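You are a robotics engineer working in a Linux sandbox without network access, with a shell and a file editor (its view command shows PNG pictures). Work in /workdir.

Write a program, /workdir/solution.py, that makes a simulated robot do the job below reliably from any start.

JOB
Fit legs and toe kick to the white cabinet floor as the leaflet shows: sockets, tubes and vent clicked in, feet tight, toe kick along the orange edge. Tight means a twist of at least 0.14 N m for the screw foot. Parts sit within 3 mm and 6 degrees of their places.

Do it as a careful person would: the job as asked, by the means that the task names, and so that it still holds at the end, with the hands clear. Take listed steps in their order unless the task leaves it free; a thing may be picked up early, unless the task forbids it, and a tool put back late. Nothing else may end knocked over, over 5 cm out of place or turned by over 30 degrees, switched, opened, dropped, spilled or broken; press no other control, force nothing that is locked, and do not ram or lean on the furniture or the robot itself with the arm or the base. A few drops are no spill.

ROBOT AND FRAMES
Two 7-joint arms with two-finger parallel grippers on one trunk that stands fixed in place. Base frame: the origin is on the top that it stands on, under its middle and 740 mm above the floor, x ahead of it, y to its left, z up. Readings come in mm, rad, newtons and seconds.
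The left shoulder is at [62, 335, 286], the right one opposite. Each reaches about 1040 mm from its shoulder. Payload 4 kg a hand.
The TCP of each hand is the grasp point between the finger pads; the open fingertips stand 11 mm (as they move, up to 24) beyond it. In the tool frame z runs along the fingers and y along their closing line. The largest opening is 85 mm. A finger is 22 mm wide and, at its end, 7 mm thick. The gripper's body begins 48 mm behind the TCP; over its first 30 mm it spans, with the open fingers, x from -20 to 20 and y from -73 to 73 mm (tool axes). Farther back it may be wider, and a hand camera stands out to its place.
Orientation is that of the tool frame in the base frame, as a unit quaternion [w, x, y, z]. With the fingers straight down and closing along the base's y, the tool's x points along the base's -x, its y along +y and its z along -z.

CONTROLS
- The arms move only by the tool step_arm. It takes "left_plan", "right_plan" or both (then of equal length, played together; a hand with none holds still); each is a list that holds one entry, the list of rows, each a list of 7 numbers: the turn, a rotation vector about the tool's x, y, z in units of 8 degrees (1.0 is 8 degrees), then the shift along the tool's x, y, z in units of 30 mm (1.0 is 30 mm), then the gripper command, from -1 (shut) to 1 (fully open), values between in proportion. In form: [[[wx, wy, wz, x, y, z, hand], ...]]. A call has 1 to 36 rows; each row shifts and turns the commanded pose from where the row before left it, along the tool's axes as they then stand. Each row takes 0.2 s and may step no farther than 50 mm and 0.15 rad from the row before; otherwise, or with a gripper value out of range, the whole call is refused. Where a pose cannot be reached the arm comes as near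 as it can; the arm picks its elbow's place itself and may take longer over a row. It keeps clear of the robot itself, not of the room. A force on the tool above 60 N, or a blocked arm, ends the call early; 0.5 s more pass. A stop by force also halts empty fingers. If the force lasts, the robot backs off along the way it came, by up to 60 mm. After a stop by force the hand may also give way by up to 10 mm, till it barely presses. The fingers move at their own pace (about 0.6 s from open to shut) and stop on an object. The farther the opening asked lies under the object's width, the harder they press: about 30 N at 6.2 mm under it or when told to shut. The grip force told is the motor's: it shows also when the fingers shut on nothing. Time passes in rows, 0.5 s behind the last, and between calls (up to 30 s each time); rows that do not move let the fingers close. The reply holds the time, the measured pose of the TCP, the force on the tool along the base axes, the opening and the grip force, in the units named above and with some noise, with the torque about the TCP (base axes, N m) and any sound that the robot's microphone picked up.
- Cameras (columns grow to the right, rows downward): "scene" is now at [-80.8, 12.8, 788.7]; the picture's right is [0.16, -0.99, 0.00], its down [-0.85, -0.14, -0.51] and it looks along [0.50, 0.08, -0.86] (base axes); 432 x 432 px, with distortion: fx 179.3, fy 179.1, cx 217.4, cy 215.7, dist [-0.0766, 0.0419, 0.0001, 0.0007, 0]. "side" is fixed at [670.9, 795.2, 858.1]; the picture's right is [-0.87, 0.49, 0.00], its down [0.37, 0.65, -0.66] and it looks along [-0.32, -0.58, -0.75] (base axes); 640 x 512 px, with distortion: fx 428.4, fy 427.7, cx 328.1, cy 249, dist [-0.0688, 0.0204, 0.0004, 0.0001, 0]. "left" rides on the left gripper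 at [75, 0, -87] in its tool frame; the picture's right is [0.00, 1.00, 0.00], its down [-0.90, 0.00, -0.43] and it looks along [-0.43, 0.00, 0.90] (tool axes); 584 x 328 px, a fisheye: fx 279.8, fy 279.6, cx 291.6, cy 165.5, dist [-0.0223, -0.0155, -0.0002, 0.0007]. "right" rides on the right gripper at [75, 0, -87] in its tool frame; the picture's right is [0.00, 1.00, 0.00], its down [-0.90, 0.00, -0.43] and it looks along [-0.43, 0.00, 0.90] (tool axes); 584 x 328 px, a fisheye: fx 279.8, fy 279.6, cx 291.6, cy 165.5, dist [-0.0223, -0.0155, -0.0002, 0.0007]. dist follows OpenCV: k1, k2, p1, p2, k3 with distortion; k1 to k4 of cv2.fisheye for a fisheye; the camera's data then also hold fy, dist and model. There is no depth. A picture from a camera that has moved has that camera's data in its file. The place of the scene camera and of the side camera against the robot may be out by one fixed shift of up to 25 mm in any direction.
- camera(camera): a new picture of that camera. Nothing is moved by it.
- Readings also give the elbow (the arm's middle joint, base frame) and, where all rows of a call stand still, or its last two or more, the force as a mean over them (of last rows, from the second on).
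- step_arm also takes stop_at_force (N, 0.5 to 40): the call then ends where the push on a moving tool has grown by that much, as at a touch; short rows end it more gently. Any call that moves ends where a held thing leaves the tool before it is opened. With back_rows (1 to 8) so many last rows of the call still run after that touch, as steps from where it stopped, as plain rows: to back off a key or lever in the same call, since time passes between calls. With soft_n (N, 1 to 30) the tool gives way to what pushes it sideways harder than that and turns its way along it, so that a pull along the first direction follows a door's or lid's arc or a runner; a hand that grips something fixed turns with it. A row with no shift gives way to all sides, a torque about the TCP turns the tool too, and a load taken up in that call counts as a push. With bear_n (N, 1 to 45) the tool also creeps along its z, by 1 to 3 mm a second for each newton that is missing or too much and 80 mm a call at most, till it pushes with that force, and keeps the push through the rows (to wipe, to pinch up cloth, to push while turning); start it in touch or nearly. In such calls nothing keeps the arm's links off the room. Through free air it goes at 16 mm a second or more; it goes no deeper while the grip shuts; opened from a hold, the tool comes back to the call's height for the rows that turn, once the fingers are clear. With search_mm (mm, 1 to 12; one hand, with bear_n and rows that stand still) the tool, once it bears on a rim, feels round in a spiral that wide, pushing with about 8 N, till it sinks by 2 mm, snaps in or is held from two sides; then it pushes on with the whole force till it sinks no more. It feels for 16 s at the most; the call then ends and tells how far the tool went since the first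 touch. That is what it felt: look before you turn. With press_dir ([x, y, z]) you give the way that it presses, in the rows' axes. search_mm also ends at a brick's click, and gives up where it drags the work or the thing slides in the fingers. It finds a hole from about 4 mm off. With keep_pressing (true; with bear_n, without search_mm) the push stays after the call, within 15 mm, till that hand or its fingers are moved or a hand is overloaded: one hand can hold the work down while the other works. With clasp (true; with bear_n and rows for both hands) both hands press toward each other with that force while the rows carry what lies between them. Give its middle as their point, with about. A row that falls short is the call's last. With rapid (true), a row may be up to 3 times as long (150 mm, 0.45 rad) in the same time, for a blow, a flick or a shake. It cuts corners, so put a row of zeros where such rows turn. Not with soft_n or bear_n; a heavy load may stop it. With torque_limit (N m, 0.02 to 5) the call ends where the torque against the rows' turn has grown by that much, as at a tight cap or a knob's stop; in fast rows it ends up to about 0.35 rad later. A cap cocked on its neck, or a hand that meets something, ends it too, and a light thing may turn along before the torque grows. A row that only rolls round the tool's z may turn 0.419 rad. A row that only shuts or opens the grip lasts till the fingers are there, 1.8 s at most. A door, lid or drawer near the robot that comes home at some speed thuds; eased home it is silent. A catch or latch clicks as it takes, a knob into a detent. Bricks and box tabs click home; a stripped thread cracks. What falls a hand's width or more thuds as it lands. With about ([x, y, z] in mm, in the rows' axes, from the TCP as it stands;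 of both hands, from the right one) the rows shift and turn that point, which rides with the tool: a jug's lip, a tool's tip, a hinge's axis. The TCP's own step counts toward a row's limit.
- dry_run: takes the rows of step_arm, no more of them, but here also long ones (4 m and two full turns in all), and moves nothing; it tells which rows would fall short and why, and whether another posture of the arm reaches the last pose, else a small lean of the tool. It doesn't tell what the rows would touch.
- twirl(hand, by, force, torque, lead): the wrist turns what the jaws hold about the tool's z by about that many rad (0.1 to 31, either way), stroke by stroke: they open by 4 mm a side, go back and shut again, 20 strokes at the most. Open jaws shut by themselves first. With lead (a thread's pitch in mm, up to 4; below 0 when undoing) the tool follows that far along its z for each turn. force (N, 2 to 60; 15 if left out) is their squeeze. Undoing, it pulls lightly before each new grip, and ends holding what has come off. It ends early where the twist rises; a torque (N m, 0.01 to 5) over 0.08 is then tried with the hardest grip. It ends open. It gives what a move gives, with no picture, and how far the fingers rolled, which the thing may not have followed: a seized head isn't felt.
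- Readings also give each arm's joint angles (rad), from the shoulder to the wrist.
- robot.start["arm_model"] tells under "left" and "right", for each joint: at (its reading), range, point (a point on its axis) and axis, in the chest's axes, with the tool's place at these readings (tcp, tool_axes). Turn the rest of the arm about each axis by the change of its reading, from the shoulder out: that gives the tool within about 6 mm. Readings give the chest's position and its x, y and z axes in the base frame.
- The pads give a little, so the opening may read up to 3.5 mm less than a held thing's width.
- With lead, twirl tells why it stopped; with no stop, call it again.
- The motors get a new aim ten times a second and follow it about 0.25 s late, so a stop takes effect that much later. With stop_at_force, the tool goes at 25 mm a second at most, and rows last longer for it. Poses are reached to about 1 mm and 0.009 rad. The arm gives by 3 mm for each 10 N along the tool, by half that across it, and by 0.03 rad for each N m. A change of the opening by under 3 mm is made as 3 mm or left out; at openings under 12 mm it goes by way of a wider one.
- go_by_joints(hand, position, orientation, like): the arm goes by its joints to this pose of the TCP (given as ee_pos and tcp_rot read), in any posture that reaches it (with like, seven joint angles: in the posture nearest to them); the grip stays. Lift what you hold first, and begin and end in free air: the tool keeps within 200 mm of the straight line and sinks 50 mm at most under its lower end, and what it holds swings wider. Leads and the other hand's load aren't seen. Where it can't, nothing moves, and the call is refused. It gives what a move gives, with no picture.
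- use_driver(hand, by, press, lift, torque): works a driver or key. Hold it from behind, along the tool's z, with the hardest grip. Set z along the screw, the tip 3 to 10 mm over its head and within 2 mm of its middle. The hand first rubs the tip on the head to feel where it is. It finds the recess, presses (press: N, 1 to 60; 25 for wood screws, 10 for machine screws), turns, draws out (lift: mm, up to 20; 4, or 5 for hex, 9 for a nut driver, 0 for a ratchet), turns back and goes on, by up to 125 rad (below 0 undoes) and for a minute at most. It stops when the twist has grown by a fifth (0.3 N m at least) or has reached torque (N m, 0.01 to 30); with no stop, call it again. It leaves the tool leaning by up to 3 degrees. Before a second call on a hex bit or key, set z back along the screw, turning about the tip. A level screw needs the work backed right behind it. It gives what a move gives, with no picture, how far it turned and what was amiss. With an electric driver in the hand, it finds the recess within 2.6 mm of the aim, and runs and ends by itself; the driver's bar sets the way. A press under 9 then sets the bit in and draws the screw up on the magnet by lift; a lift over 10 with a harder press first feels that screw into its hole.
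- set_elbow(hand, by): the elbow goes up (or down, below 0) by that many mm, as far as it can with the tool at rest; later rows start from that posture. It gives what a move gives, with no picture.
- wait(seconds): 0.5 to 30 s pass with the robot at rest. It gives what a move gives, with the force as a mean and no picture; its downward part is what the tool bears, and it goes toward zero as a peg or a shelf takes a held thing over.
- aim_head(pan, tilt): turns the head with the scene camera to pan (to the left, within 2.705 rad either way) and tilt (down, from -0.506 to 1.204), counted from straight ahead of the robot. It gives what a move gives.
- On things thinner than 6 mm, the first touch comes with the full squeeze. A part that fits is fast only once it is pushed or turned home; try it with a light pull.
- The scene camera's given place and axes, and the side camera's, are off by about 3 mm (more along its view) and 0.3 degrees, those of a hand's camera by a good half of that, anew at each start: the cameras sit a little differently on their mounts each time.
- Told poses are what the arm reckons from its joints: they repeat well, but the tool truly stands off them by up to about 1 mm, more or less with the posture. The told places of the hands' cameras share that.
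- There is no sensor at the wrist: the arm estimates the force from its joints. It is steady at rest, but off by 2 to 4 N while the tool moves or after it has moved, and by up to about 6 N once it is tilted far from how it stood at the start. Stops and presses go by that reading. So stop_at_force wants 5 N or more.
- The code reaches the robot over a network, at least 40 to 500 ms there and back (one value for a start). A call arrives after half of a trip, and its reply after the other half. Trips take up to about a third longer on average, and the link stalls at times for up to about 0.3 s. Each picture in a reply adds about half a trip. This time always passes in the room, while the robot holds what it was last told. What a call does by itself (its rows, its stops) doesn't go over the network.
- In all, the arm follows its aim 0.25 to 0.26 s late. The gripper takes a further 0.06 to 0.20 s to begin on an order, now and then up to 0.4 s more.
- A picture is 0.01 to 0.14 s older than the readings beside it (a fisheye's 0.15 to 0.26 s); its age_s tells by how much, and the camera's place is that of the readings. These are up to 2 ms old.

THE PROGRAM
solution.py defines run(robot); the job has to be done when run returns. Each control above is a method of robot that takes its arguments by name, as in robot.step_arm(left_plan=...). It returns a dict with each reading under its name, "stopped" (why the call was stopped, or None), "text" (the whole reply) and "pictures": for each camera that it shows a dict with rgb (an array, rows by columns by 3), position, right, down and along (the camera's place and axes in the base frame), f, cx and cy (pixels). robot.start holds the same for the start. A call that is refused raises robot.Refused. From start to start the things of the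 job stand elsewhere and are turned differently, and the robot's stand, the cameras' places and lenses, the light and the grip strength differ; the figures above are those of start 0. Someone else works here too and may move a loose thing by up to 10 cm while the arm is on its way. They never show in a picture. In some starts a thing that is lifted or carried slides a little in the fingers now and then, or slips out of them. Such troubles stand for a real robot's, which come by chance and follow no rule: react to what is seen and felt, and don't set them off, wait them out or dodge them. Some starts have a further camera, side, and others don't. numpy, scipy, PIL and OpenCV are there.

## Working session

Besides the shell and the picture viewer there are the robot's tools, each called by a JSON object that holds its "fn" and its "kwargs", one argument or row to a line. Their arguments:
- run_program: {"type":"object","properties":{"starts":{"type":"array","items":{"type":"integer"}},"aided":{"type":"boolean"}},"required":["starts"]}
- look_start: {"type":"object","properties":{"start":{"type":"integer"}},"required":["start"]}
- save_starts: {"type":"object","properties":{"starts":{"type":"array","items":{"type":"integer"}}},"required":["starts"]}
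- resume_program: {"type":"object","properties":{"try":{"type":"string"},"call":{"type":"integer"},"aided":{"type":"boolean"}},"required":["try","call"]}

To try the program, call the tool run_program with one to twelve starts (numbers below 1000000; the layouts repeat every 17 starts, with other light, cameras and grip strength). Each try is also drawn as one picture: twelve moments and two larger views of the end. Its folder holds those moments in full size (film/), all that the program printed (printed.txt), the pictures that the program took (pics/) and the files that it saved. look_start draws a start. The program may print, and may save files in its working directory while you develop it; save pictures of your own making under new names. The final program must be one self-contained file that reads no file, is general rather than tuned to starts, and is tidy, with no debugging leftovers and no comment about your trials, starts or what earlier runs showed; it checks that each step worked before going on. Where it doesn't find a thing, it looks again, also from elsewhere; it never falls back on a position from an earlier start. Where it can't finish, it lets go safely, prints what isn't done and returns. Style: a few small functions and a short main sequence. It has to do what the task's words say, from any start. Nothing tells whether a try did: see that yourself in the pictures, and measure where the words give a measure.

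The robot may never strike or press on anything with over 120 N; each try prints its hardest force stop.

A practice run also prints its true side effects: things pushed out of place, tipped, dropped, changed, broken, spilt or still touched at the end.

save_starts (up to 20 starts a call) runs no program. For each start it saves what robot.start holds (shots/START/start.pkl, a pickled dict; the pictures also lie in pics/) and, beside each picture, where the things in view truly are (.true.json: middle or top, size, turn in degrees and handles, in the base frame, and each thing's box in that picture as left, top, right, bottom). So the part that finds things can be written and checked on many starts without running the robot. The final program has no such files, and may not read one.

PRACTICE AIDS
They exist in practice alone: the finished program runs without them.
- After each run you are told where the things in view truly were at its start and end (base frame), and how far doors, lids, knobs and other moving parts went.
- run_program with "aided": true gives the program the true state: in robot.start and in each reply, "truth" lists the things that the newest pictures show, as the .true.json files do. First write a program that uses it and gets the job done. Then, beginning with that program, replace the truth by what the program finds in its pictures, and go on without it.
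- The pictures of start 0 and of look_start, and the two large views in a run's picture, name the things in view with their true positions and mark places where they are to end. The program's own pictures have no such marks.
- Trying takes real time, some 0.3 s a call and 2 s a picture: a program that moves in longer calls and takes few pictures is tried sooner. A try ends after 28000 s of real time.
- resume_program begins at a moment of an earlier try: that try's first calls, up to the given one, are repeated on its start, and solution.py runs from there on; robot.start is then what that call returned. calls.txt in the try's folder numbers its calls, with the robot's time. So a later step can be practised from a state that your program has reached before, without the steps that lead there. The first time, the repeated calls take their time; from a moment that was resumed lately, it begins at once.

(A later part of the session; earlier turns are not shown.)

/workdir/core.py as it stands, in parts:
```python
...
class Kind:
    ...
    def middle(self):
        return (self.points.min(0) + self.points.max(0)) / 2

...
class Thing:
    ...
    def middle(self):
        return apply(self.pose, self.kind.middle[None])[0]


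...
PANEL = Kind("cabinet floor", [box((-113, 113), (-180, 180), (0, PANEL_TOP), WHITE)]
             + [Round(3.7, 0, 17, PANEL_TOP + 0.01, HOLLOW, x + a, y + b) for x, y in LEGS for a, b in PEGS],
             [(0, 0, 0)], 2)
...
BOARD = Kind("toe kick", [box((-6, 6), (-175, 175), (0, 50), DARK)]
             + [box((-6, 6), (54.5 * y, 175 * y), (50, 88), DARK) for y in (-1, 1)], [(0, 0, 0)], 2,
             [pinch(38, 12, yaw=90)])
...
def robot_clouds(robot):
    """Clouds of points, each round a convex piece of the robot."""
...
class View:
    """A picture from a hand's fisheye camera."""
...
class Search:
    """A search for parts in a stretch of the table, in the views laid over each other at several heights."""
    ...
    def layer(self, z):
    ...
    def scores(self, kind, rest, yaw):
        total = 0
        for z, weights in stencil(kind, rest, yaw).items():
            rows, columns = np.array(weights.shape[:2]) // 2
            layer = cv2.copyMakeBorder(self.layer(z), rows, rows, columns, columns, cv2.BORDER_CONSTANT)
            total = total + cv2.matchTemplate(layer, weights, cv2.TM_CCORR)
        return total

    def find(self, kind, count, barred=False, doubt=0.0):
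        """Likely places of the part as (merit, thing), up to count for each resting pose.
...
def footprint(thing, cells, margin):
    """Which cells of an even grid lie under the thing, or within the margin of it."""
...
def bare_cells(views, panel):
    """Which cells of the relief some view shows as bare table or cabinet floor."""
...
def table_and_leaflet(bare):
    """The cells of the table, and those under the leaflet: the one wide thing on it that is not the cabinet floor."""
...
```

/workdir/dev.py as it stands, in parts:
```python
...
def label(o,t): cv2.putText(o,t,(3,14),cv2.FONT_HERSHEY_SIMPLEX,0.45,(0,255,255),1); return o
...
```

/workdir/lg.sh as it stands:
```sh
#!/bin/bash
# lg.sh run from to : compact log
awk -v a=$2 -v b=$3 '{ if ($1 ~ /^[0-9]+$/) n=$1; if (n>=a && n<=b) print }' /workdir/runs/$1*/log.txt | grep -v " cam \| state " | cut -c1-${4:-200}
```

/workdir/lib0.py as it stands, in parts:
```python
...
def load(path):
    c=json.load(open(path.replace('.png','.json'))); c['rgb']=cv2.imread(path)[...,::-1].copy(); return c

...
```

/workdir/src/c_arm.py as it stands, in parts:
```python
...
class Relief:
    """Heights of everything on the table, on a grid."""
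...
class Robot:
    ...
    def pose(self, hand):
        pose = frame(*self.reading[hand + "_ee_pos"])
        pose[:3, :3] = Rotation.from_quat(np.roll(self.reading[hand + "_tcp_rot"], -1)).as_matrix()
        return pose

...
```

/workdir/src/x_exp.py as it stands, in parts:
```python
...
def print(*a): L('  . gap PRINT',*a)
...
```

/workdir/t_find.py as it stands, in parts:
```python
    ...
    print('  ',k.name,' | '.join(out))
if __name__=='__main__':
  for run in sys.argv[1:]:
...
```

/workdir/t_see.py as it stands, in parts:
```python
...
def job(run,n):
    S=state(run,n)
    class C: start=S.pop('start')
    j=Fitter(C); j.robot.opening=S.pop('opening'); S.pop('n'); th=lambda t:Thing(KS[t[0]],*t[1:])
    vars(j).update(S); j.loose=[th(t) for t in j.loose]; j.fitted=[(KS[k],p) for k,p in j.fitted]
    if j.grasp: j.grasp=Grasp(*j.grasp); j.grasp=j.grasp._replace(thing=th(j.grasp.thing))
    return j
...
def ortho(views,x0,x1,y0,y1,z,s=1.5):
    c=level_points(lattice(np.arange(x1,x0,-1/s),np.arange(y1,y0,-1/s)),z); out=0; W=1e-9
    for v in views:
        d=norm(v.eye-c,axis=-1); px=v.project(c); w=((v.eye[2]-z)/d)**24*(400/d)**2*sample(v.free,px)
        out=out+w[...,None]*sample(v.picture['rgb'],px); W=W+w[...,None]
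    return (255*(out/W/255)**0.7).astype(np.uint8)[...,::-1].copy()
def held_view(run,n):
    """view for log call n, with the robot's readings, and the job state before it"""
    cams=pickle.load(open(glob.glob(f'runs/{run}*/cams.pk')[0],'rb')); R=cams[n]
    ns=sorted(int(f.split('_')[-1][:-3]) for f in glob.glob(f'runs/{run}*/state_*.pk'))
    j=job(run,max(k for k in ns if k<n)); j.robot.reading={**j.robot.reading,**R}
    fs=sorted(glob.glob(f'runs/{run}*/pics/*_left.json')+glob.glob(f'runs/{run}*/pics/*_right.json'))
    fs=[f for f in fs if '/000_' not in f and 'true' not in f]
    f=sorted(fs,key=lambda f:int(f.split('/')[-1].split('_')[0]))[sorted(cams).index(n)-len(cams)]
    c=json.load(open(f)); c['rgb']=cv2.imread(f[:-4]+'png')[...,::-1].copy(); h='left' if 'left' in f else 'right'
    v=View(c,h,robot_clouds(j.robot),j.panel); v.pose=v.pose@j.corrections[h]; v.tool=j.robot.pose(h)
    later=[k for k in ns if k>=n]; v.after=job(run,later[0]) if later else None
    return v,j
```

View /workdir/runs/022_start23/film.png

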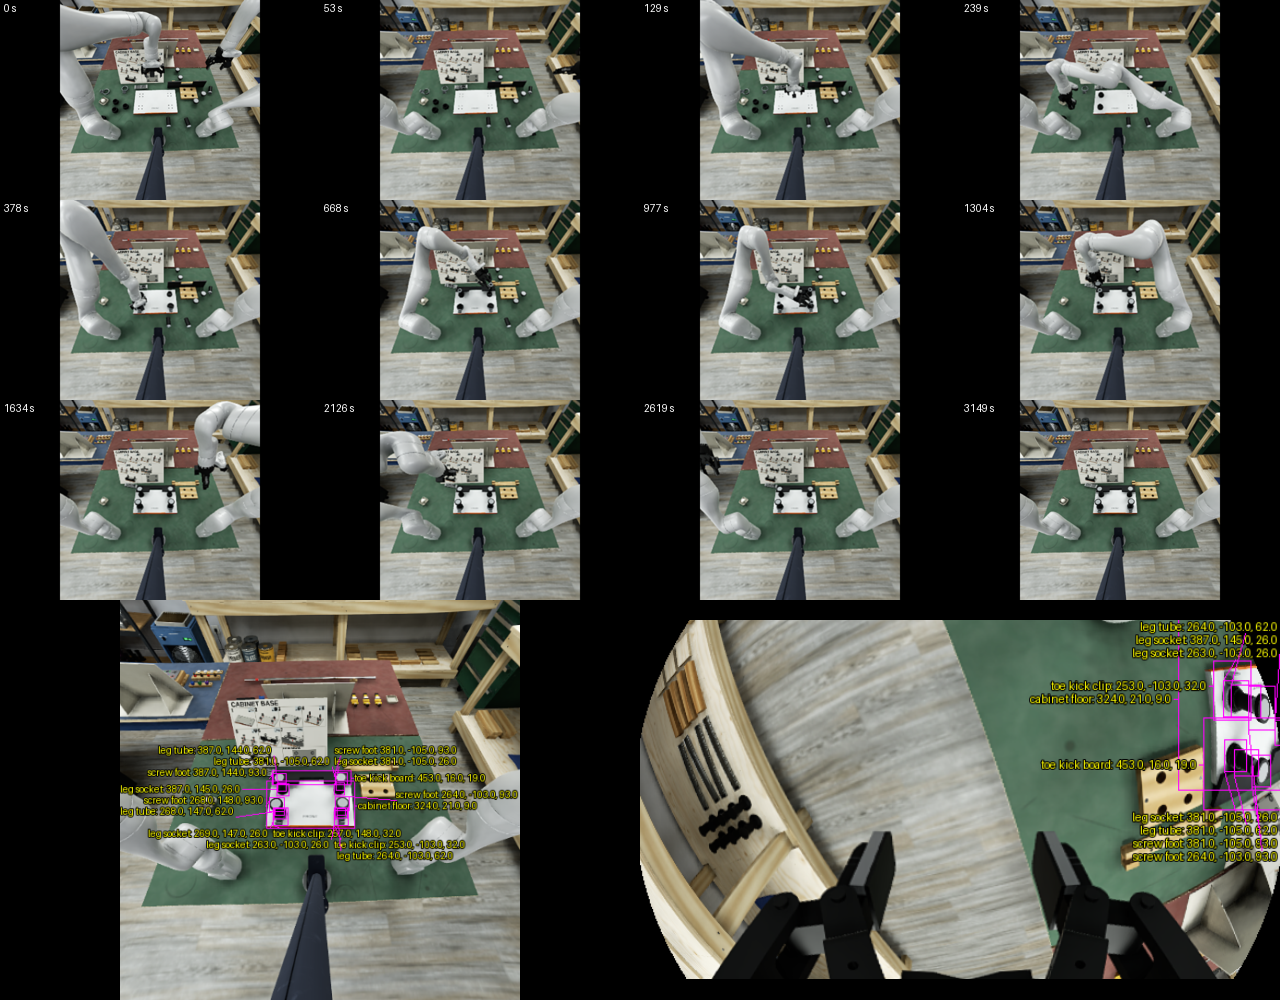

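```bash
cd /workdir && cat t_find.py | head -50; cat > t_sv.py <<'E'
from t_see import *
def survey_views(run,lo,hi):
    cams=pickle.load(open(glob.glob(f'runs/{run}*/cams.pk')[0],'rb'))
    ns=sorted(int(f.split('_')[-1][:-3]) for f in glob.glob(f'runs/{run}*/state_*.pk'))
    j=job(run,max([k for k in ns if k<lo] or [ns[0]]))
    fs=sorted(glob.glob(f'runs/{run}*/pics/*_left.json')+glob.glob(f'runs/{run}*/pics/*_right.json'))
    fs=sorted([f for f in fs if '/000_' not in f and 'true' not in f],key=lambda f:int(f.split('/')[-1].split('_')[0]))
    out=[]
    for n in sorted(cams):
        if lo<=n<=hi:
            j.robot.reading={**j.robot.reading,**cams[n]}; f=fs[sorted(cams).index(n)-len(cams)]
            c=json.load(open(f)); c['rgb']=cv2.imread(f[:-4]+'png')[...,::-1].copy(); h='left' if 'left' in f else 'right'
            v=View(c,h,robot_clouds(j.robot),j.panel); v.name=f; v.n=n; v.tool=j.robot.pose(h)
            if lo>ns[0]: v.pose=v.pose@j.corrections[h]
            out.append(v)
    return out,j
if __name__=='__main__':
    ims=[]
    for r in ('022_start23','022_start27'):
        vs,j=survey_views(r,0,42); print(len(vs))
        a=ortho(vs[:12],300,700,-450,150,44,1.0); s=Search(vs[:12],j.panel,(300,-450),(700,150))
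        b=cv2.resize((255*s.layer(48)[::-1,::-1]).clip(0,255).astype(np.uint8),a.shape[1::-1])
        ims.append(np.hstack([a,b]))
    cv2.imwrite('v/a.png',np.vstack(ims))
E
python3 t_sv.py; head -36 runs/022_start23/log.txt | cut -c1-200
```

```text
from dev import *
import time
def surveyviews(run,n=8,w=0):
    fs=[f for f in sorted(glob.glob(run+'/pics/*t.png')) if '000_' not in f][:n]
    return [loadview(f,w) for f in fs]
def rep(k,F,T):
    out=[]
    for m,t,a,b in F:
        d=[(norm(t.middle-u.middle),u) for u in T if u.kind is k]; d,u=min(d,key=lambda x:x[0]) if d else (99,None)
        ang=np.degrees(norm(turn_of(inv(u.pose)@t.pose))) if u else 0
        if u and not k.symmetry: ang=np.degrees(np.arccos(np.clip(u.pose[:3,2]@t.pose[:3,2],-1,1)))
        out.append('%.2f+%.2f'%(a,b)+(' ok%.1f/%.0f'%(d,ang) if d<10 else ' X(%d,%d,%d)'%(*t.middle[:2],10*t.pose[2,2])))
    print('  ',k.name,' | '.join(out))
if __name__=='__main__':
  for run in sys.argv[1:]:
    i=int(run.split('start')[1]); T=truths(i%17); V=surveyviews(run); t0=time.time()
    S=Search(V); F=S.find(PANEL,2); rep(PANEL,F,T); panel=F[0][1].pose
    V=surveyviews(run)
    for v in V: v.lay_panel(panel)
    S=Search(V)
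    for k,n in ((BOARD,2),(SOCKET,6),(CLIP,4),(TUBE,6),(FOOT,6),(VENT,3)): rep(k,S.find(k,n,panel),T)
    print(i,'%.1fs'%(time.time()-t0))
    cv2.imwrite('v/a%d.png'%i,np.vstack([255*S.layer(z)[::-1,::-1][...,[2,0,1]] for z in (0,32)]))
12
12
1 1 step l (376.3,22.6,350.4) F(0,-2,-1) w85.2  
2 2 step r (390.3,-377.4,350.1) F(-0,3,-1) w85.2  
3 10 go_b r (180.5,-603.6,339.6) F(-0,2,2) w85.2 dq(0.3,-0.0,0.3,0.0,0.0,-0.0,-0.0)  
4 13 go_b l (577.4,182.7,356.1) F(-0,-0,-0) w85.2  
6 cam left
7 18 go_b l (344.4,170.6,355.8) F(1,-4,0) w85.2  
9 cam left
10 22 go_b l (104.0,170.2,356.1) F(2,-2,-0) w85.2  
12 cam left
13 31 go_b l (75.5,509.9,355.5) F(0,-2,1) w85.2  
15 cam left
16 36 go_b l (316.0,510.1,356.0) F(-0,-1,0) w85.2  
18 cam left
19 40 go_b l (555.4,509.9,355.9) F(-1,-1,1) w85.2  
21 cam left
22 44 go_b l (179.0,604.4,340.0) F(1,-0,1) w85.2 dq(0.3,-0.0,0.3,0.0,0.0,-0.0,-0.0)  
23 48 go_b r (75.1,-510.1,355.9) F(-0,2,1) w85.2  
25 cam right
26 53 go_b r (315.6,-509.9,356.2) F(-0,0,0) w85.2  
28 cam right
29 57 go_b r (555.6,-509.9,356.1) F(1,1,-0) w85.2  
31 cam right
32 63 go_b r (555.0,-169.6,355.9) F(1,-0,1) w85.2  
34 cam right
35 67 go_b r (315.3,-170.2,355.6) F(-0,1,1) w85.2  
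37 cam right
38 72 go_b r (75.2,-170.3,356.4) F(0,1,-0) w85.2  
40 cam right
  . find cabinet floor 1.47(326,19,10) 0.96(326,46,10) 0.90(298,19,10) [5s]
  . find toe kick  
  . find socket 1.46(175,441,10) 1.44(277,269,10) 1.39(324,362,10) 1.39(245,354,10) 0.69(48,-416,10) 0.64(479,-420,10) 
  . find clip 1.32(457,306,10) 1.12(442,489,10) 0.48(284,477,10) 0.46(308,439,10) [5s]
  . find tube 1.74(60,-410,0) 1.58(129,-229,0) 1.55(430,-493,0) 1.39(137,-81,0) 0.45(126,585,0) 0.43(116,-231,10) 0.40(42,-423,10) [5s]
  . find foot 1.30(571,-225,10) 1.28(378,-408,10) 1.24(675,-210,10) 0.99(306,-326,10) 
  . find vent 1.18(479,154,0) 0.74(481,126,0) 0.74(478,184,0) 0.61(-60,515,10) 0.61(-60,460,10) 0.59(513,614,10) 
  . take_stock tube(61,-411,16); tube(129,-230,16); tube(430,-493,16); sock(176,441,19); sock(277,270,19); sock(325,363,19); sock(246,355,19); tube(137,-81,16); clip(458,307,14); foot(572,-226,22); fo
```

View /workdir/v/a.png

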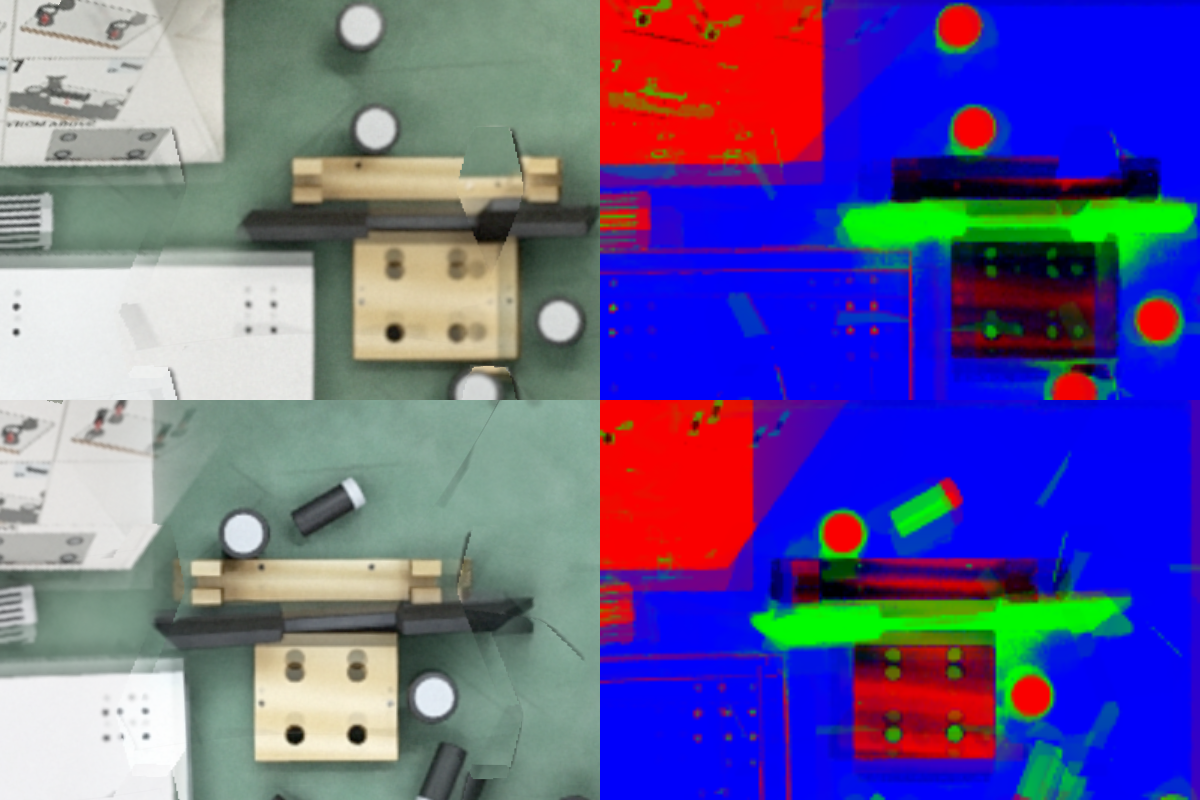

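```bash
cd /workdir && cat > t1.py <<'E'
from t_sv import *
ims=[]
for r in sorted(glob.glob('runs/022_*')):
    r=r[5:]
    vs,j=survey_views(r,0,42); vs=vs[:12]
    bare, cells = bare_cells(vs, j.panel), Relief.cells()
    table, leaflet = table_and_leaflet(bare | footprint(Thing(PANEL, j.panel), cells, 12))
    s=Search(vs,j.panel)
    F=s.find(BOARD,2)
    sc=np.array([s.scores(BOARD,0,y) for y in range(0,180,5)]).max()
    print(r,'%.2f'%sc,['%.2f %s'%(m,t.middle.round()) for m,t in F])
    im=np.dstack([bare*120,leaflet*200,table*80]).astype(np.uint8)[::-1,::-1][40:480,100:800]
    ims.append(label(cv2.resize(im,None,fx=0.6,fy=0.6),r))
cv2.imwrite('v/a.png',np.vstack([np.hstack(ims[i:i+3]) for i in range(0,12,3)]))
E
python3 t1.py
```

```text
022_start17 0.32 ['1.11 [ 515. -169.   51.]', '0.85 [ 515. -199.   51.]']
022_start21 0.36 ['1.05 [ 462. -119.   52.]', '0.75 [ 462. -151.   53.]']
022_start22 0.42 ['1.21 [ 517. -271.   52.]', '0.78 [ 517. -309.   52.]']
022_start23 0.24 []
022_start25 0.43 ['1.22 [ 516. -367.   51.]', '0.81 [ 516. -340.   52.]']
022_start27 0.20 []
022_start28 0.36 ['1.19 [ 516. -170.   48.]', '0.83 [ 516. -200.   48.]']
022_start29 0.41 ['1.20 [ 514. -271.   54.]', '0.87 [ 513. -291.   54.]']
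022_start30 0.36 ['1.15 [ 470. -118.   49.]', '0.80 [ 470. -146.   49.]']
022_start31 0.40 ['1.22 [ 517. -167.   52.]', '0.89 [ 517. -195.   52.]']
022_start32 0.33 ['1.08 [ 465. -321.   50.]']
022_start33 0.38 ['0.93 [ 514. -470.   52.]', '0.73 [ 514. -491.   52.]']
```

View /workdir/v/a.png

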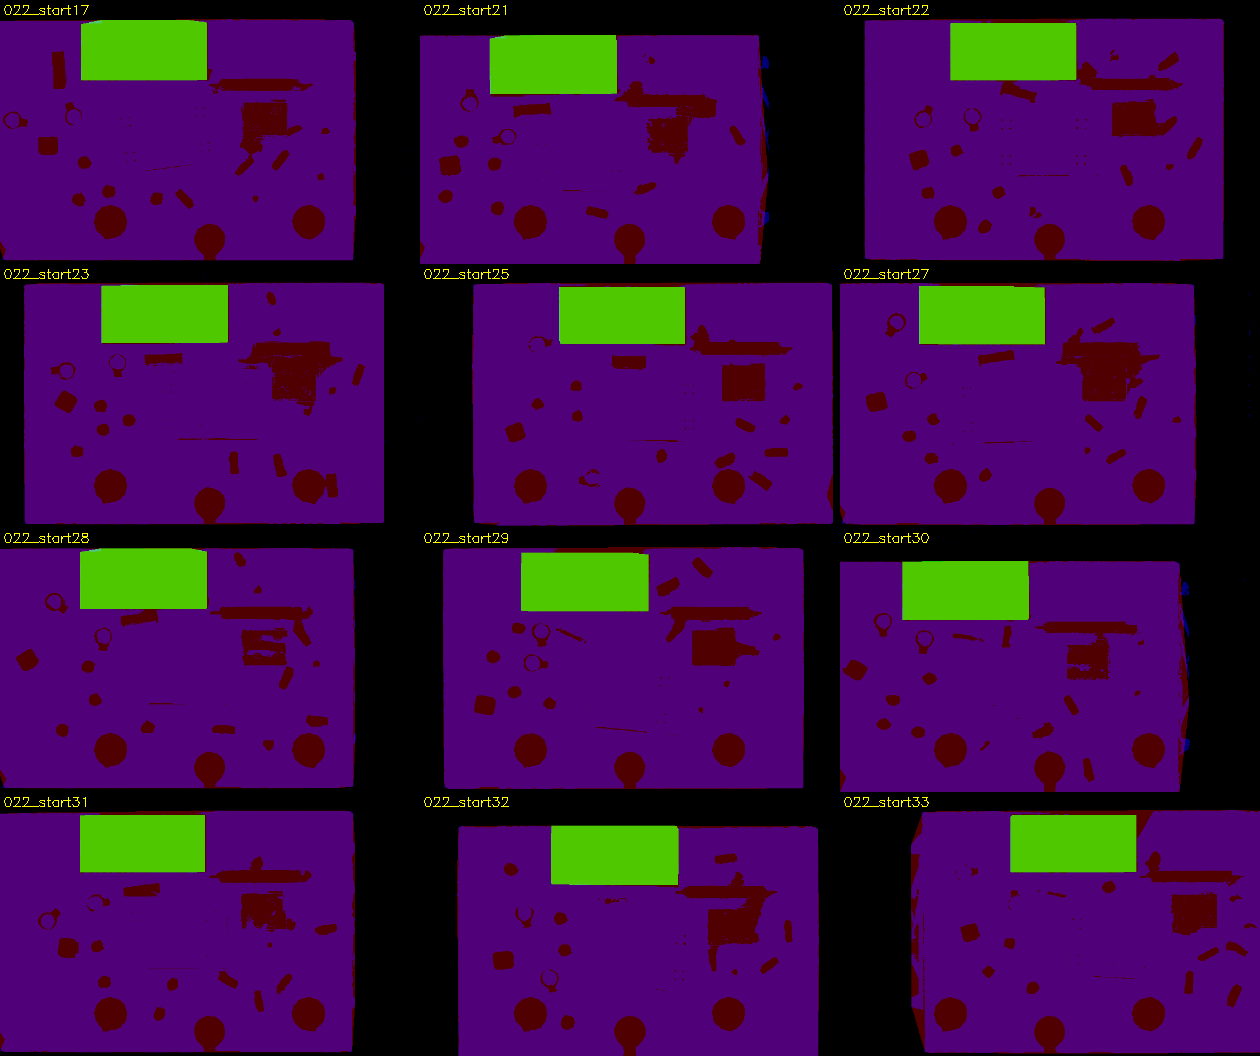

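```bash
cd /workdir && ./lg.sh 022_start25 490 715 210 | grep -v " go_b "; echo =====; ./lg.sh 022_start28 454 500 210 | grep -v " go_b "; echo ====;  ./lg.sh 022_start31 423 470 210 | grep -v " go_b "
```

```text
  . fit_resting 0.53 d(0.6,-0.1,-0.0) cabinet floor(320.3,-76.2,9.0) yaw-0.4 up1.00 T(0.3,0.8,0.0) y-91.0 t0 
  . fit_resting 0.53 d(0.6,-0.1,-0.0) cabinet floor(320.3,-76.2,9.0) yaw-0.4 up1.00 T(0.3,0.8,0.0) y-91.0 t0 
  . measure_board gap measured (-98.9,0.3,21.7)  clip(-70.2,124.8,32.0) y0 t0  clip(-68.8,-126.2,32.0) y1 t0 board(-98.0,1.3,66.0) y1 t0 [7s]
  . choose 7.8 left vent(471.7,3.8,9.5) yaw0.1 up0.00 fit=False w38 toolz(-0.00,0.26,-0.97) hold(-18,-5,19) 
493 1453 step l (180.0,603.3,340.4) F(-1,2,2) w48.0  
  . fit_resting 0.88 d(0.7,-1.3,0.0) vent(472.3,2.4,9.5) yaw-0.1 up0.00 
  . chamfer_is_down True 
  . choose 7.2 left vent(472.3,2.4,9.5) yaw-0.1 up0.00 fit=False w38 toolz(0.00,0.26,-0.97) hold(-18,-5,19) 
499 1465 step l (472.0,-46.7,84.8) F(-1,2,0) w48.0  
  . fit_resting 0.84 d(0.1,0.1,0.0) vent(472.4,2.6,9.5) yaw-0.0 up0.00 
504 1472 step l (472.2,-1.8,26.7) F(0,3,1) w48.0 stop=12 
505 1474 step l (472.2,-2.3,28.1) F(-1,3,3) w37.9  
506 1477 step l (471.9,-2.1,97.6) F(1,2,-1) w37.9  
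  . fit_held d(0.4,-0.1,-0.1)(0.0,-0.1,0.0) vent(472.0,2.4,78.7) yaw51.1 up0.00 
  . destination vent(380.0,256.0,60.5) yaw-135.0 up0.00 final=False q(-0.3,1.1,-0.0,1.4,-0.5,1.9,2.8) 
513 1494 step l (393.5,270.3,79.3) F(-2,-4,-4) w37.9 stop=8 
514 1497 step l (393.1,268.7,65.7) F(-0,-3,-1) w37.9 stop=6 stopp:row 8 (left): F
515 1498 step l (393.1,268.7,65.6) F(-0,-3,-2) w48.0  
516 1500 step l (392.8,268.3,136.0) F(-1,-4,-3) w48.0  
  . gap after toe kick(221.4,-75.2,65.7) yaw-0.4 up1.00 T(-0.6,-1.2,-0.3) y-90.0 t0
  . choose 2.3 right vent(380.0,256.0,60.5) yaw-135.0 up0.00 fit=True w12 toolz(-0.61,0.61,-0.50) hold(0,-10,39) 
520 1506 step r (180.5,-604.3,339.7) F(-0,1,1) w22.3  
  . fit_resting 0.59 d(-0.7,-0.5,-0.0) vent(379.3,255.4,60.5) yaw-135.2 up0.00 
526 1526 step r (393.1,241.0,70.6) F(-1,2,-1) w22.3 stop=12 
527 1527 step r (393.2,240.9,70.9) F(-1,3,0) w12.0  
528 1530 step r (392.3,240.5,141.2) F(-2,0,-0) w12.0  
  . fit_held d(-0.3,-1.2,-0.2)(-0.0,0.1,-0.0) vent(377.6,253.8,130.5) yaw-135.3 up-0.00 
  . destination vent(221.4,-75.2,90.7) yaw179.6 up1.00 final=True q(1.2,0.5,-0.0,1.7,0.2,1.4,0.3) 
  . fit_resting 0.68 d(-0.8,1.3,-0.0) cabinet floor(319.5,-75.0,9.0) yaw-0.5 up1.00 T(-0.5,2.0,0.0) y-91.0 t0 
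  . fit_resting 0.68 d(-0.8,1.3,-0.0) cabinet floor(319.5,-74.9,9.0) yaw-0.5 up1.00 T(-0.5,2.1,0.0) y-91.0 t0 
  . hover vent(221.8,-75.2,160.9) yaw179.5 up1.00
536 1547 step r (221.8,-63.8,153.6) F(1,-1,1) w12.0 stop=10 
  . low vent(220.5,-74.0,134.0) yaw179.6 up1.00
539 1549 step r (221.8,-63.3,151.7) F(-1,-3,2) w12.0 stop=9 
540 1554 step r (221.8,-62.4,111.0) F(-2,-1,6) w12.0 stop=9 
541 1556 step r (222.0,-62.0,110.9) F(-2,-3,22) w12.0 bear=22 
542 1558 step r (222.2,-61.8,110.8) F(-3,-2,32) w12.0 bear=32 
543 1560 step r (222.2,-61.7,110.9) F(-0,-2,3) w18.0  
544 1561 step r (222.2,-61.7,110.9) F(-0,-1,3) w12.0  
545 1563 step r (222.2,-61.4,110.7) F(-1,-3,24) w12.0 bear=22 
546 1566 step r (222.2,-60.9,108.4) F(-2,-3,34) w12.0 bear=36 
  !! TROUBLE the vent did not click
  . gap snap_in (0.4,2.2,-2.1) clicks 0
  . gap PRINT Trying again: the vent did not click.
547 1570 step r (221.9,-62.7,176.8) F(1,-2,-0) w12.0  
  . destination vent(319.5,-75.0,37.0) yaw90.0 up1.00 final=False q(0.5,0.7,0.0,1.6,-0.3,1.3,-0.4) 
552 1580 step r (330.0,-76.1,71.8) F(-0,1,0) w12.0 stop=8 
553 1582 step r (330.8,-76.1,56.2) F(-0,0,1) w12.0 stop=6 
554 1584 step r (330.5,-76.1,56.1) F(-0,0,2) w22.1  
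555 1586 step r (330.1,-76.5,127.2) F(-0,0,2) w22.1  
  . gap after toe kick(220.6,-73.8,65.7) yaw-0.5 up1.00 T(-1.4,-0.8,-0.3) y-91.0 t0
  . choose 0.1 right vent(319.5,-75.0,37.0) yaw90.0 up1.00 fit=True w12 toolz(-0.00,0.00,-1.00) hold(0,0,37) 
558 1588 step r (330.0,-76.5,126.8) F(-0,0,2) w22.1  
  . fit_resting 0.47 d(-2.9,-1.0,-0.0) vent(316.6,-75.9,37.0) yaw90.6 up1.00 
562 1596 step r (316.5,-76.4,54.3) F(-0,-1,0) w22.1 stop=12 
563 1597 step r (316.6,-76.3,54.2) F(0,-0,1) w12.0  
564 1600 step r (315.8,-76.6,124.3) F(-1,0,-2) w12.0  
  . fit_held d(0.2,0.0,0.0)(0.0,0.0,-0.0) vent(316.1,-76.4,107.4) yaw90.7 up1.00 
  . destination vent(220.6,-73.8,90.7) yaw179.5 up1.00 final=True q(1.0,0.2,0.0,2.1,-0.0,0.8,0.6) 
  . fit_resting 0.58 d(0.6,-0.9,-0.0) cabinet floor(320.1,-75.8,9.0) yaw-0.4 up1.00 T(0.1,1.2,0.0) y-91.0 t0 
  . fit_resting 0.58 d(0.6,-0.9,-0.0) cabinet floor(320.1,-75.8,9.0) yaw-0.4 up1.00 T(0.1,1.2,0.0) y-91.0 t0 
  . hover vent(220.0,-74.1,160.7) yaw179.4 up1.00
571 1612 step r (221.3,-74.7,152.0) F(-0,-2,2) w12.0 stop=10 
  . low vent(221.3,-74.4,135.1) yaw179.8 up1.00
574 1615 step r (221.3,-74.7,148.9) F(-1,-1,-0) w12.0 stop=9 
575 1616 step r (222.2,-75.0,145.7) F(0,-0,0) w12.0 stop=9 stopp:row 5 (right): F
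576 1618 step r (221.7,-75.3,112.0) F(-1,0,-0) w12.0 bear=12 
577 1621 step r (222.1,-74.4,107.8) F(-1,-5,20) w12.0 bear=22 
578 1623 step r (222.2,-73.5,106.3) F(-1,-6,29) w12.0 bear=32 
579 1624 step r (222.3,-73.4,106.4) F(0,-0,0) w18.0  
580 1626 step r (222.3,-73.4,106.4) F(0,-0,1) w12.0  
581 1628 step r (222.6,-72.7,106.1) F(-2,-4,22) w12.0 bear=22 
582 1630 step r (222.5,-71.4,98.3) F(-3,-2,31) w12.0 bear=36 
  !! TROUBLE the vent did not click
  . gap snap_in (1.4,3.9,-9.6) clicks 0
  . gap PRINT Trying again: the vent did not click.
583 1634 step r (222.3,-71.1,175.0) F(-0,-0,-1) w12.0  
  . destination vent(320.1,-75.8,37.0) yaw180.0 up1.00 final=False q(0.8,0.4,-0.0,2.1,-0.0,0.7,0.8) 
587 1643 step r (320.0,-76.2,69.0) F(-1,-1,-0) w12.0 stop=8 
588 1645 step r (320.1,-76.1,52.3) F(2,-1,0) w12.0 stop=6 
589 1646 step r (320.3,-76.2,53.4) F(1,-1,2) w22.1  
590 1648 step r (320.2,-75.7,122.6) F(-1,0,1) w22.1  
  . gap after toe kick(221.2,-74.8,65.7) yaw-0.4 up1.00 T(-0.8,-3.8,-0.3) y-91.0 t0
  . choose 0.1 right vent(320.1,-75.8,37.0) yaw180.0 up1.00 fit=True w12 toolz(0.00,0.00,-1.00) hold(0,0,37) 
593 1651 step r (320.0,-75.8,122.3) F(-0,-0,0) w22.1  
  . fit_resting 0.48 d(0.7,-1.7,0.0) vent(320.8,-77.5,37.0) yaw-178.6 up1.00 
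597 1656 step r (321.2,-77.4,54.9) F(1,0,-1) w22.1 stop=12 
598 1658 step r (321.2,-77.5,55.0) F(1,-0,-1) w12.0  
599 1661 step r (321.6,-77.3,125.0) F(0,0,-0) w12.0  
  . fit_held d(0.0,-0.3,0.0)(-0.0,0.0,-0.0) vent(321.3,-77.4,106.8) yaw-178.7 up1.00 
  . destination vent(221.2,-74.8,90.7) yaw-0.4 up1.00 final=True q(1.0,0.2,0.0,2.1,-0.0,0.8,-2.6) 
  . fit_resting 0.53 d(-0.0,0.2,-0.0) cabinet floor(320.1,-75.6,9.0) yaw-0.6 up1.00 T(0.1,1.4,0.0) y-91.0 t0 
  . fit_resting 0.53 d(-0.0,0.2,-0.0) cabinet floor(320.1,-75.6,9.0) yaw-0.6 up1.00 T(0.1,1.4,0.0) y-91.0 t0 
  . hover vent(221.5,-74.6,160.4) yaw-0.2 up1.00
605 1678 step r (220.5,-74.7,152.7) F(0,-1,-0) w12.0 stop=10 
  . low vent(221.0,-74.5,135.1) yaw-0.6 up1.00
608 1680 step r (220.8,-74.4,149.2) F(1,-1,-1) w12.0 stop=9 
609 1682 step r (220.8,-74.0,145.0) F(-1,-0,-0) w12.0 stop=9 stopp:row 6 (right): F
610 1684 step r (221.3,-72.7,137.9) F(-1,1,7) w12.0 bear=12 
611 1687 step r (221.4,-72.7,131.2) F(-2,-1,1) w12.0 bear=12 sear=3 stopp:row 8 (right): it sank and bears again, or is held from two sides the r:[0.0, 0.0, -6.7]
612 1689 step r (221.6,-72.2,130.7) F(-2,-4,20) w12.0 bear=22 
613 1691 step r (221.8,-71.8,121.3) F(-0,-4,25) w12.0 bear=32 
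614 1693 step r (221.8,-71.7,121.4) F(1,-0,-0) w18.0  
615 1694 step r (221.9,-71.7,121.4) F(1,-1,-0) w12.0  
616 1696 step r (222.4,-70.8,121.2) F(-1,-3,22) w12.0 bear=22 
617 1699 step r (222.3,-69.5,112.5) F(-4,-4,31) w12.0 bear=36 
  !! TROUBLE the vent did not click
  . gap snap_in (1.7,4.9,3.8) clicks 0
  . gap PRINT Trying again: the vent did not click.
618 1702 step r (221.6,-71.7,176.4) F(-1,-0,-1) w12.0  
  . destination vent(320.1,-75.6,37.0) yaw0.0 up1.00 final=False q(0.8,0.4,-0.0,2.0,0.0,0.7,-2.3) 
622 1710 step r (319.5,-75.6,70.3) F(1,-0,1) w12.0 stop=8 
623 1712 step r (319.6,-75.5,61.3) F(-1,-0,2) w12.0 stop=6 stopp:row 7 (right): F
624 1714 step r (319.6,-75.4,61.3) F(-0,0,1) w22.1  
625 1716 step r (319.8,-75.7,131.4) F(-0,0,-0) w22.1  
  . gap after toe kick(221.2,-74.3,65.7) yaw-0.6 up1.00 T(-1.8,-4.3,-0.3) y-91.0 t0
  . choose 0.1 right vent(320.1,-75.6,37.0) yaw0.0 up1.00 fit=True w12 toolz(-0.00,0.00,-1.00) hold(0,0,37) 
628 1718 step r (319.8,-75.7,131.3) F(-0,0,-0) w22.1  
  . fit_resting 0.29 d(-0.4,1.2,-0.0) vent(319.7,-74.4,37.0) yaw0.5 up1.00 
632 1724 step r (320.0,-74.9,54.7) F(-1,0,1) w22.1 stop=12 
633 1725 step r (320.1,-74.9,54.8) F(-0,0,0) w12.0  
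634 1728 step r (320.6,-74.4,125.0) F(-1,1,-2) w12.0  
  . fit_held d(0.3,-0.1,0.0)(0.0,0.0,-0.0) vent(320.5,-74.3,106.8) yaw0.6 up1.00 
  . destination vent(221.2,-74.3,90.7) yaw-0.6 up1.00 final=True q(1.0,0.2,0.0,2.1,0.0,0.8,-2.6) 
  . fit_resting 0.48 d(-0.1,0.2,-0.0) cabinet floor(320.0,-75.4,9.0) yaw-0.7 up1.00 T(-0.0,1.6,0.0) y-91.0 t0 
  . fit_resting 0.48 d(-0.1,0.2,-0.0) cabinet floor(320.0,-75.4,9.0) yaw-0.7 up1.00 T(-0.0,1.6,0.0) y-91.0 t0 
  . hover vent(221.2,-74.5,160.9) yaw-0.6 up1.00
640 1736 step r (221.2,-73.8,151.8) F(-1,-2,-1) w12.0 stop=10 
  . low vent(221.4,-73.7,134.0) yaw-0.6 up1.00
643 1738 step r (220.3,-73.9,149.7) F(-1,-1,-1) w12.0 stop=9 
644 1740 step r (221.1,-73.9,145.9) F(1,-1,0) w12.0 stop=9 stopp:row 6 (right): F
645 1742 step r (221.7,-72.4,138.5) F(-1,1,7) w12.0 bear=12 
646 1748 step r (220.7,-72.7,123.3) F(1,-1,1) w12.0 bear=12 sear=3 stopp:row 8 (right): it sank and bears again, or is held from two sides the r:[-0.9, -0.1, -15.3]
647 1750 step r (221.2,-71.7,122.9) F(-2,-4,23) w12.0 bear=22 
648 1752 step r (221.5,-70.8,120.0) F(-4,-5,31) w12.0 bear=32 
649 1754 step r (221.5,-70.9,120.1) F(0,0,-0) w18.0  
650 1755 step r (221.5,-70.8,120.1) F(0,0,0) w12.0  
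651 1757 step r (222.0,-70.3,120.1) F(-1,-1,22) w12.0 bear=22 
652 1759 step r (222.5,-68.5,111.8) F(-4,-2,31) w12.0 bear=36 
  !! TROUBLE the vent did not click
  . gap snap_in (2.0,5.0,3.3) clicks 0
  . gap PRINT Trying again: the vent did not click.
653 1763 step r (222.6,-70.7,176.6) F(1,-2,-0) w12.0  
  . destination vent(320.0,-75.4,37.0) yaw0.0 up1.00 final=False q(0.8,0.4,-0.0,2.0,0.0,0.7,-2.3) 
657 1772 step r (320.0,-75.7,70.1) F(-1,0,-2) w12.0 stop=8 
658 1774 step r (319.7,-75.8,57.9) F(1,-1,1) w12.0 stop=6 stopp:row 9 (right): F
659 1775 step r (319.7,-75.7,57.8) F(1,-1,0) w22.1  
660 1777 step r (320.2,-75.4,128.1) F(-0,0,-0) w22.1  
  . gap after toe kick(221.1,-73.9,65.7) yaw-0.7 up1.00 T(-0.9,-3.9,-0.3) y-91.0 t0
  . choose 0.1 right vent(320.0,-75.4,37.0) yaw0.0 up1.00 fit=True w12 toolz(-0.00,0.00,-1.00) hold(0,0,37) 
663 1780 step r (320.1,-75.6,127.6) F(-0,0,-0) w22.1  
  . fit_resting 0.16 d(0.1,0.2,0.0) vent(320.1,-75.2,37.0) yaw0.3 up1.00 
  . find vent 0.81(513,-129,10) 0.78(512,-99,10) 0.74(511,-30,10) 0.71(511,73,10) 0.69(511,36,10) 0.68(269,36,0) 0.66(511,11,10) 
  . find vent 0.80(402,-437,0) 0.78(401,-323,0) 0.66(445,-395,0) 0.57(40,-671,10) 0.56(78,-671,10) 0.56(-63,87,10) 
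  . take_stock vent(402,-437,10) 
  !! TROUBLE no way to grasp a vent
  . gap PRINT Trying again: no way to grasp a vent.
=====
  . fit_resting 0.48 d(0.7,0.0,0.0) cabinet floor(323.6,118.5,9.0) yaw0.1 up1.00 T(0.6,-0.5,0.0) y-90.0 t0 
  . fit_resting 0.48 d(0.7,0.0,0.0) cabinet floor(323.6,118.4,9.0) yaw0.1 up1.00 T(0.6,-0.6,0.0) y-90.0 t0 
  . measure_board gap measured (-98.9,0.2,21.7)  clip(-70.0,124.0,32.0) y0 t0  clip(-70.0,-125.0,32.0) y0 t0 board(-98.0,0.0,66.0) y0 t0 [8s]
  !! TROUBLE no way to grasp a vent
  . gap PRINT Trying again: no way to grasp a vent.
  . find vent 1.20(493,233,0) 0.84(399,-237,0) 0.71(512,-144,0) 0.59(-62,350,10) 0.57(518,-460,10) 0.54(548,-460,10) 
  . take_stock vent(493,234,10) [4s]
  !! TROUBLE no way to grasp a vent
  . gap PRINT Trying again: no way to grasp a vent.
====
  . fit_resting 0.42 d(0.2,0.1,0.0) cabinet floor(325.0,118.7,9.0) yaw0.2 up1.00 T(1.0,-0.3,0.0) y-90.0 t0 
  . fit_resting 0.42 d(0.2,0.1,0.0) cabinet floor(325.0,118.7,9.0) yaw0.2 up1.00 T(1.0,-0.3,0.0) y-90.0 t0 
  . measure_board gap measured (-99.1,0.5,21.7)  clip(-69.0,123.0,32.0) y0 t0  clip(-70.0,-126.0,32.0) y0 t0 board(-98.0,0.0,66.0) y0 t0 [6s]
  !! TROUBLE no way to grasp a vent
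  . gap PRINT Trying again: no way to grasp a vent.
  . find vent 1.04(466,223,0) 0.67(443,-195,0) 0.65(471,195,0) 0.59(-63,229,10) 0.58(516,-461,10) 0.57(544,-460,10) 
  . take_stock vent(467,223,10) 
  !! TROUBLE no way to grasp a vent
  . gap PRINT Trying again: no way to grasp a vent.
```

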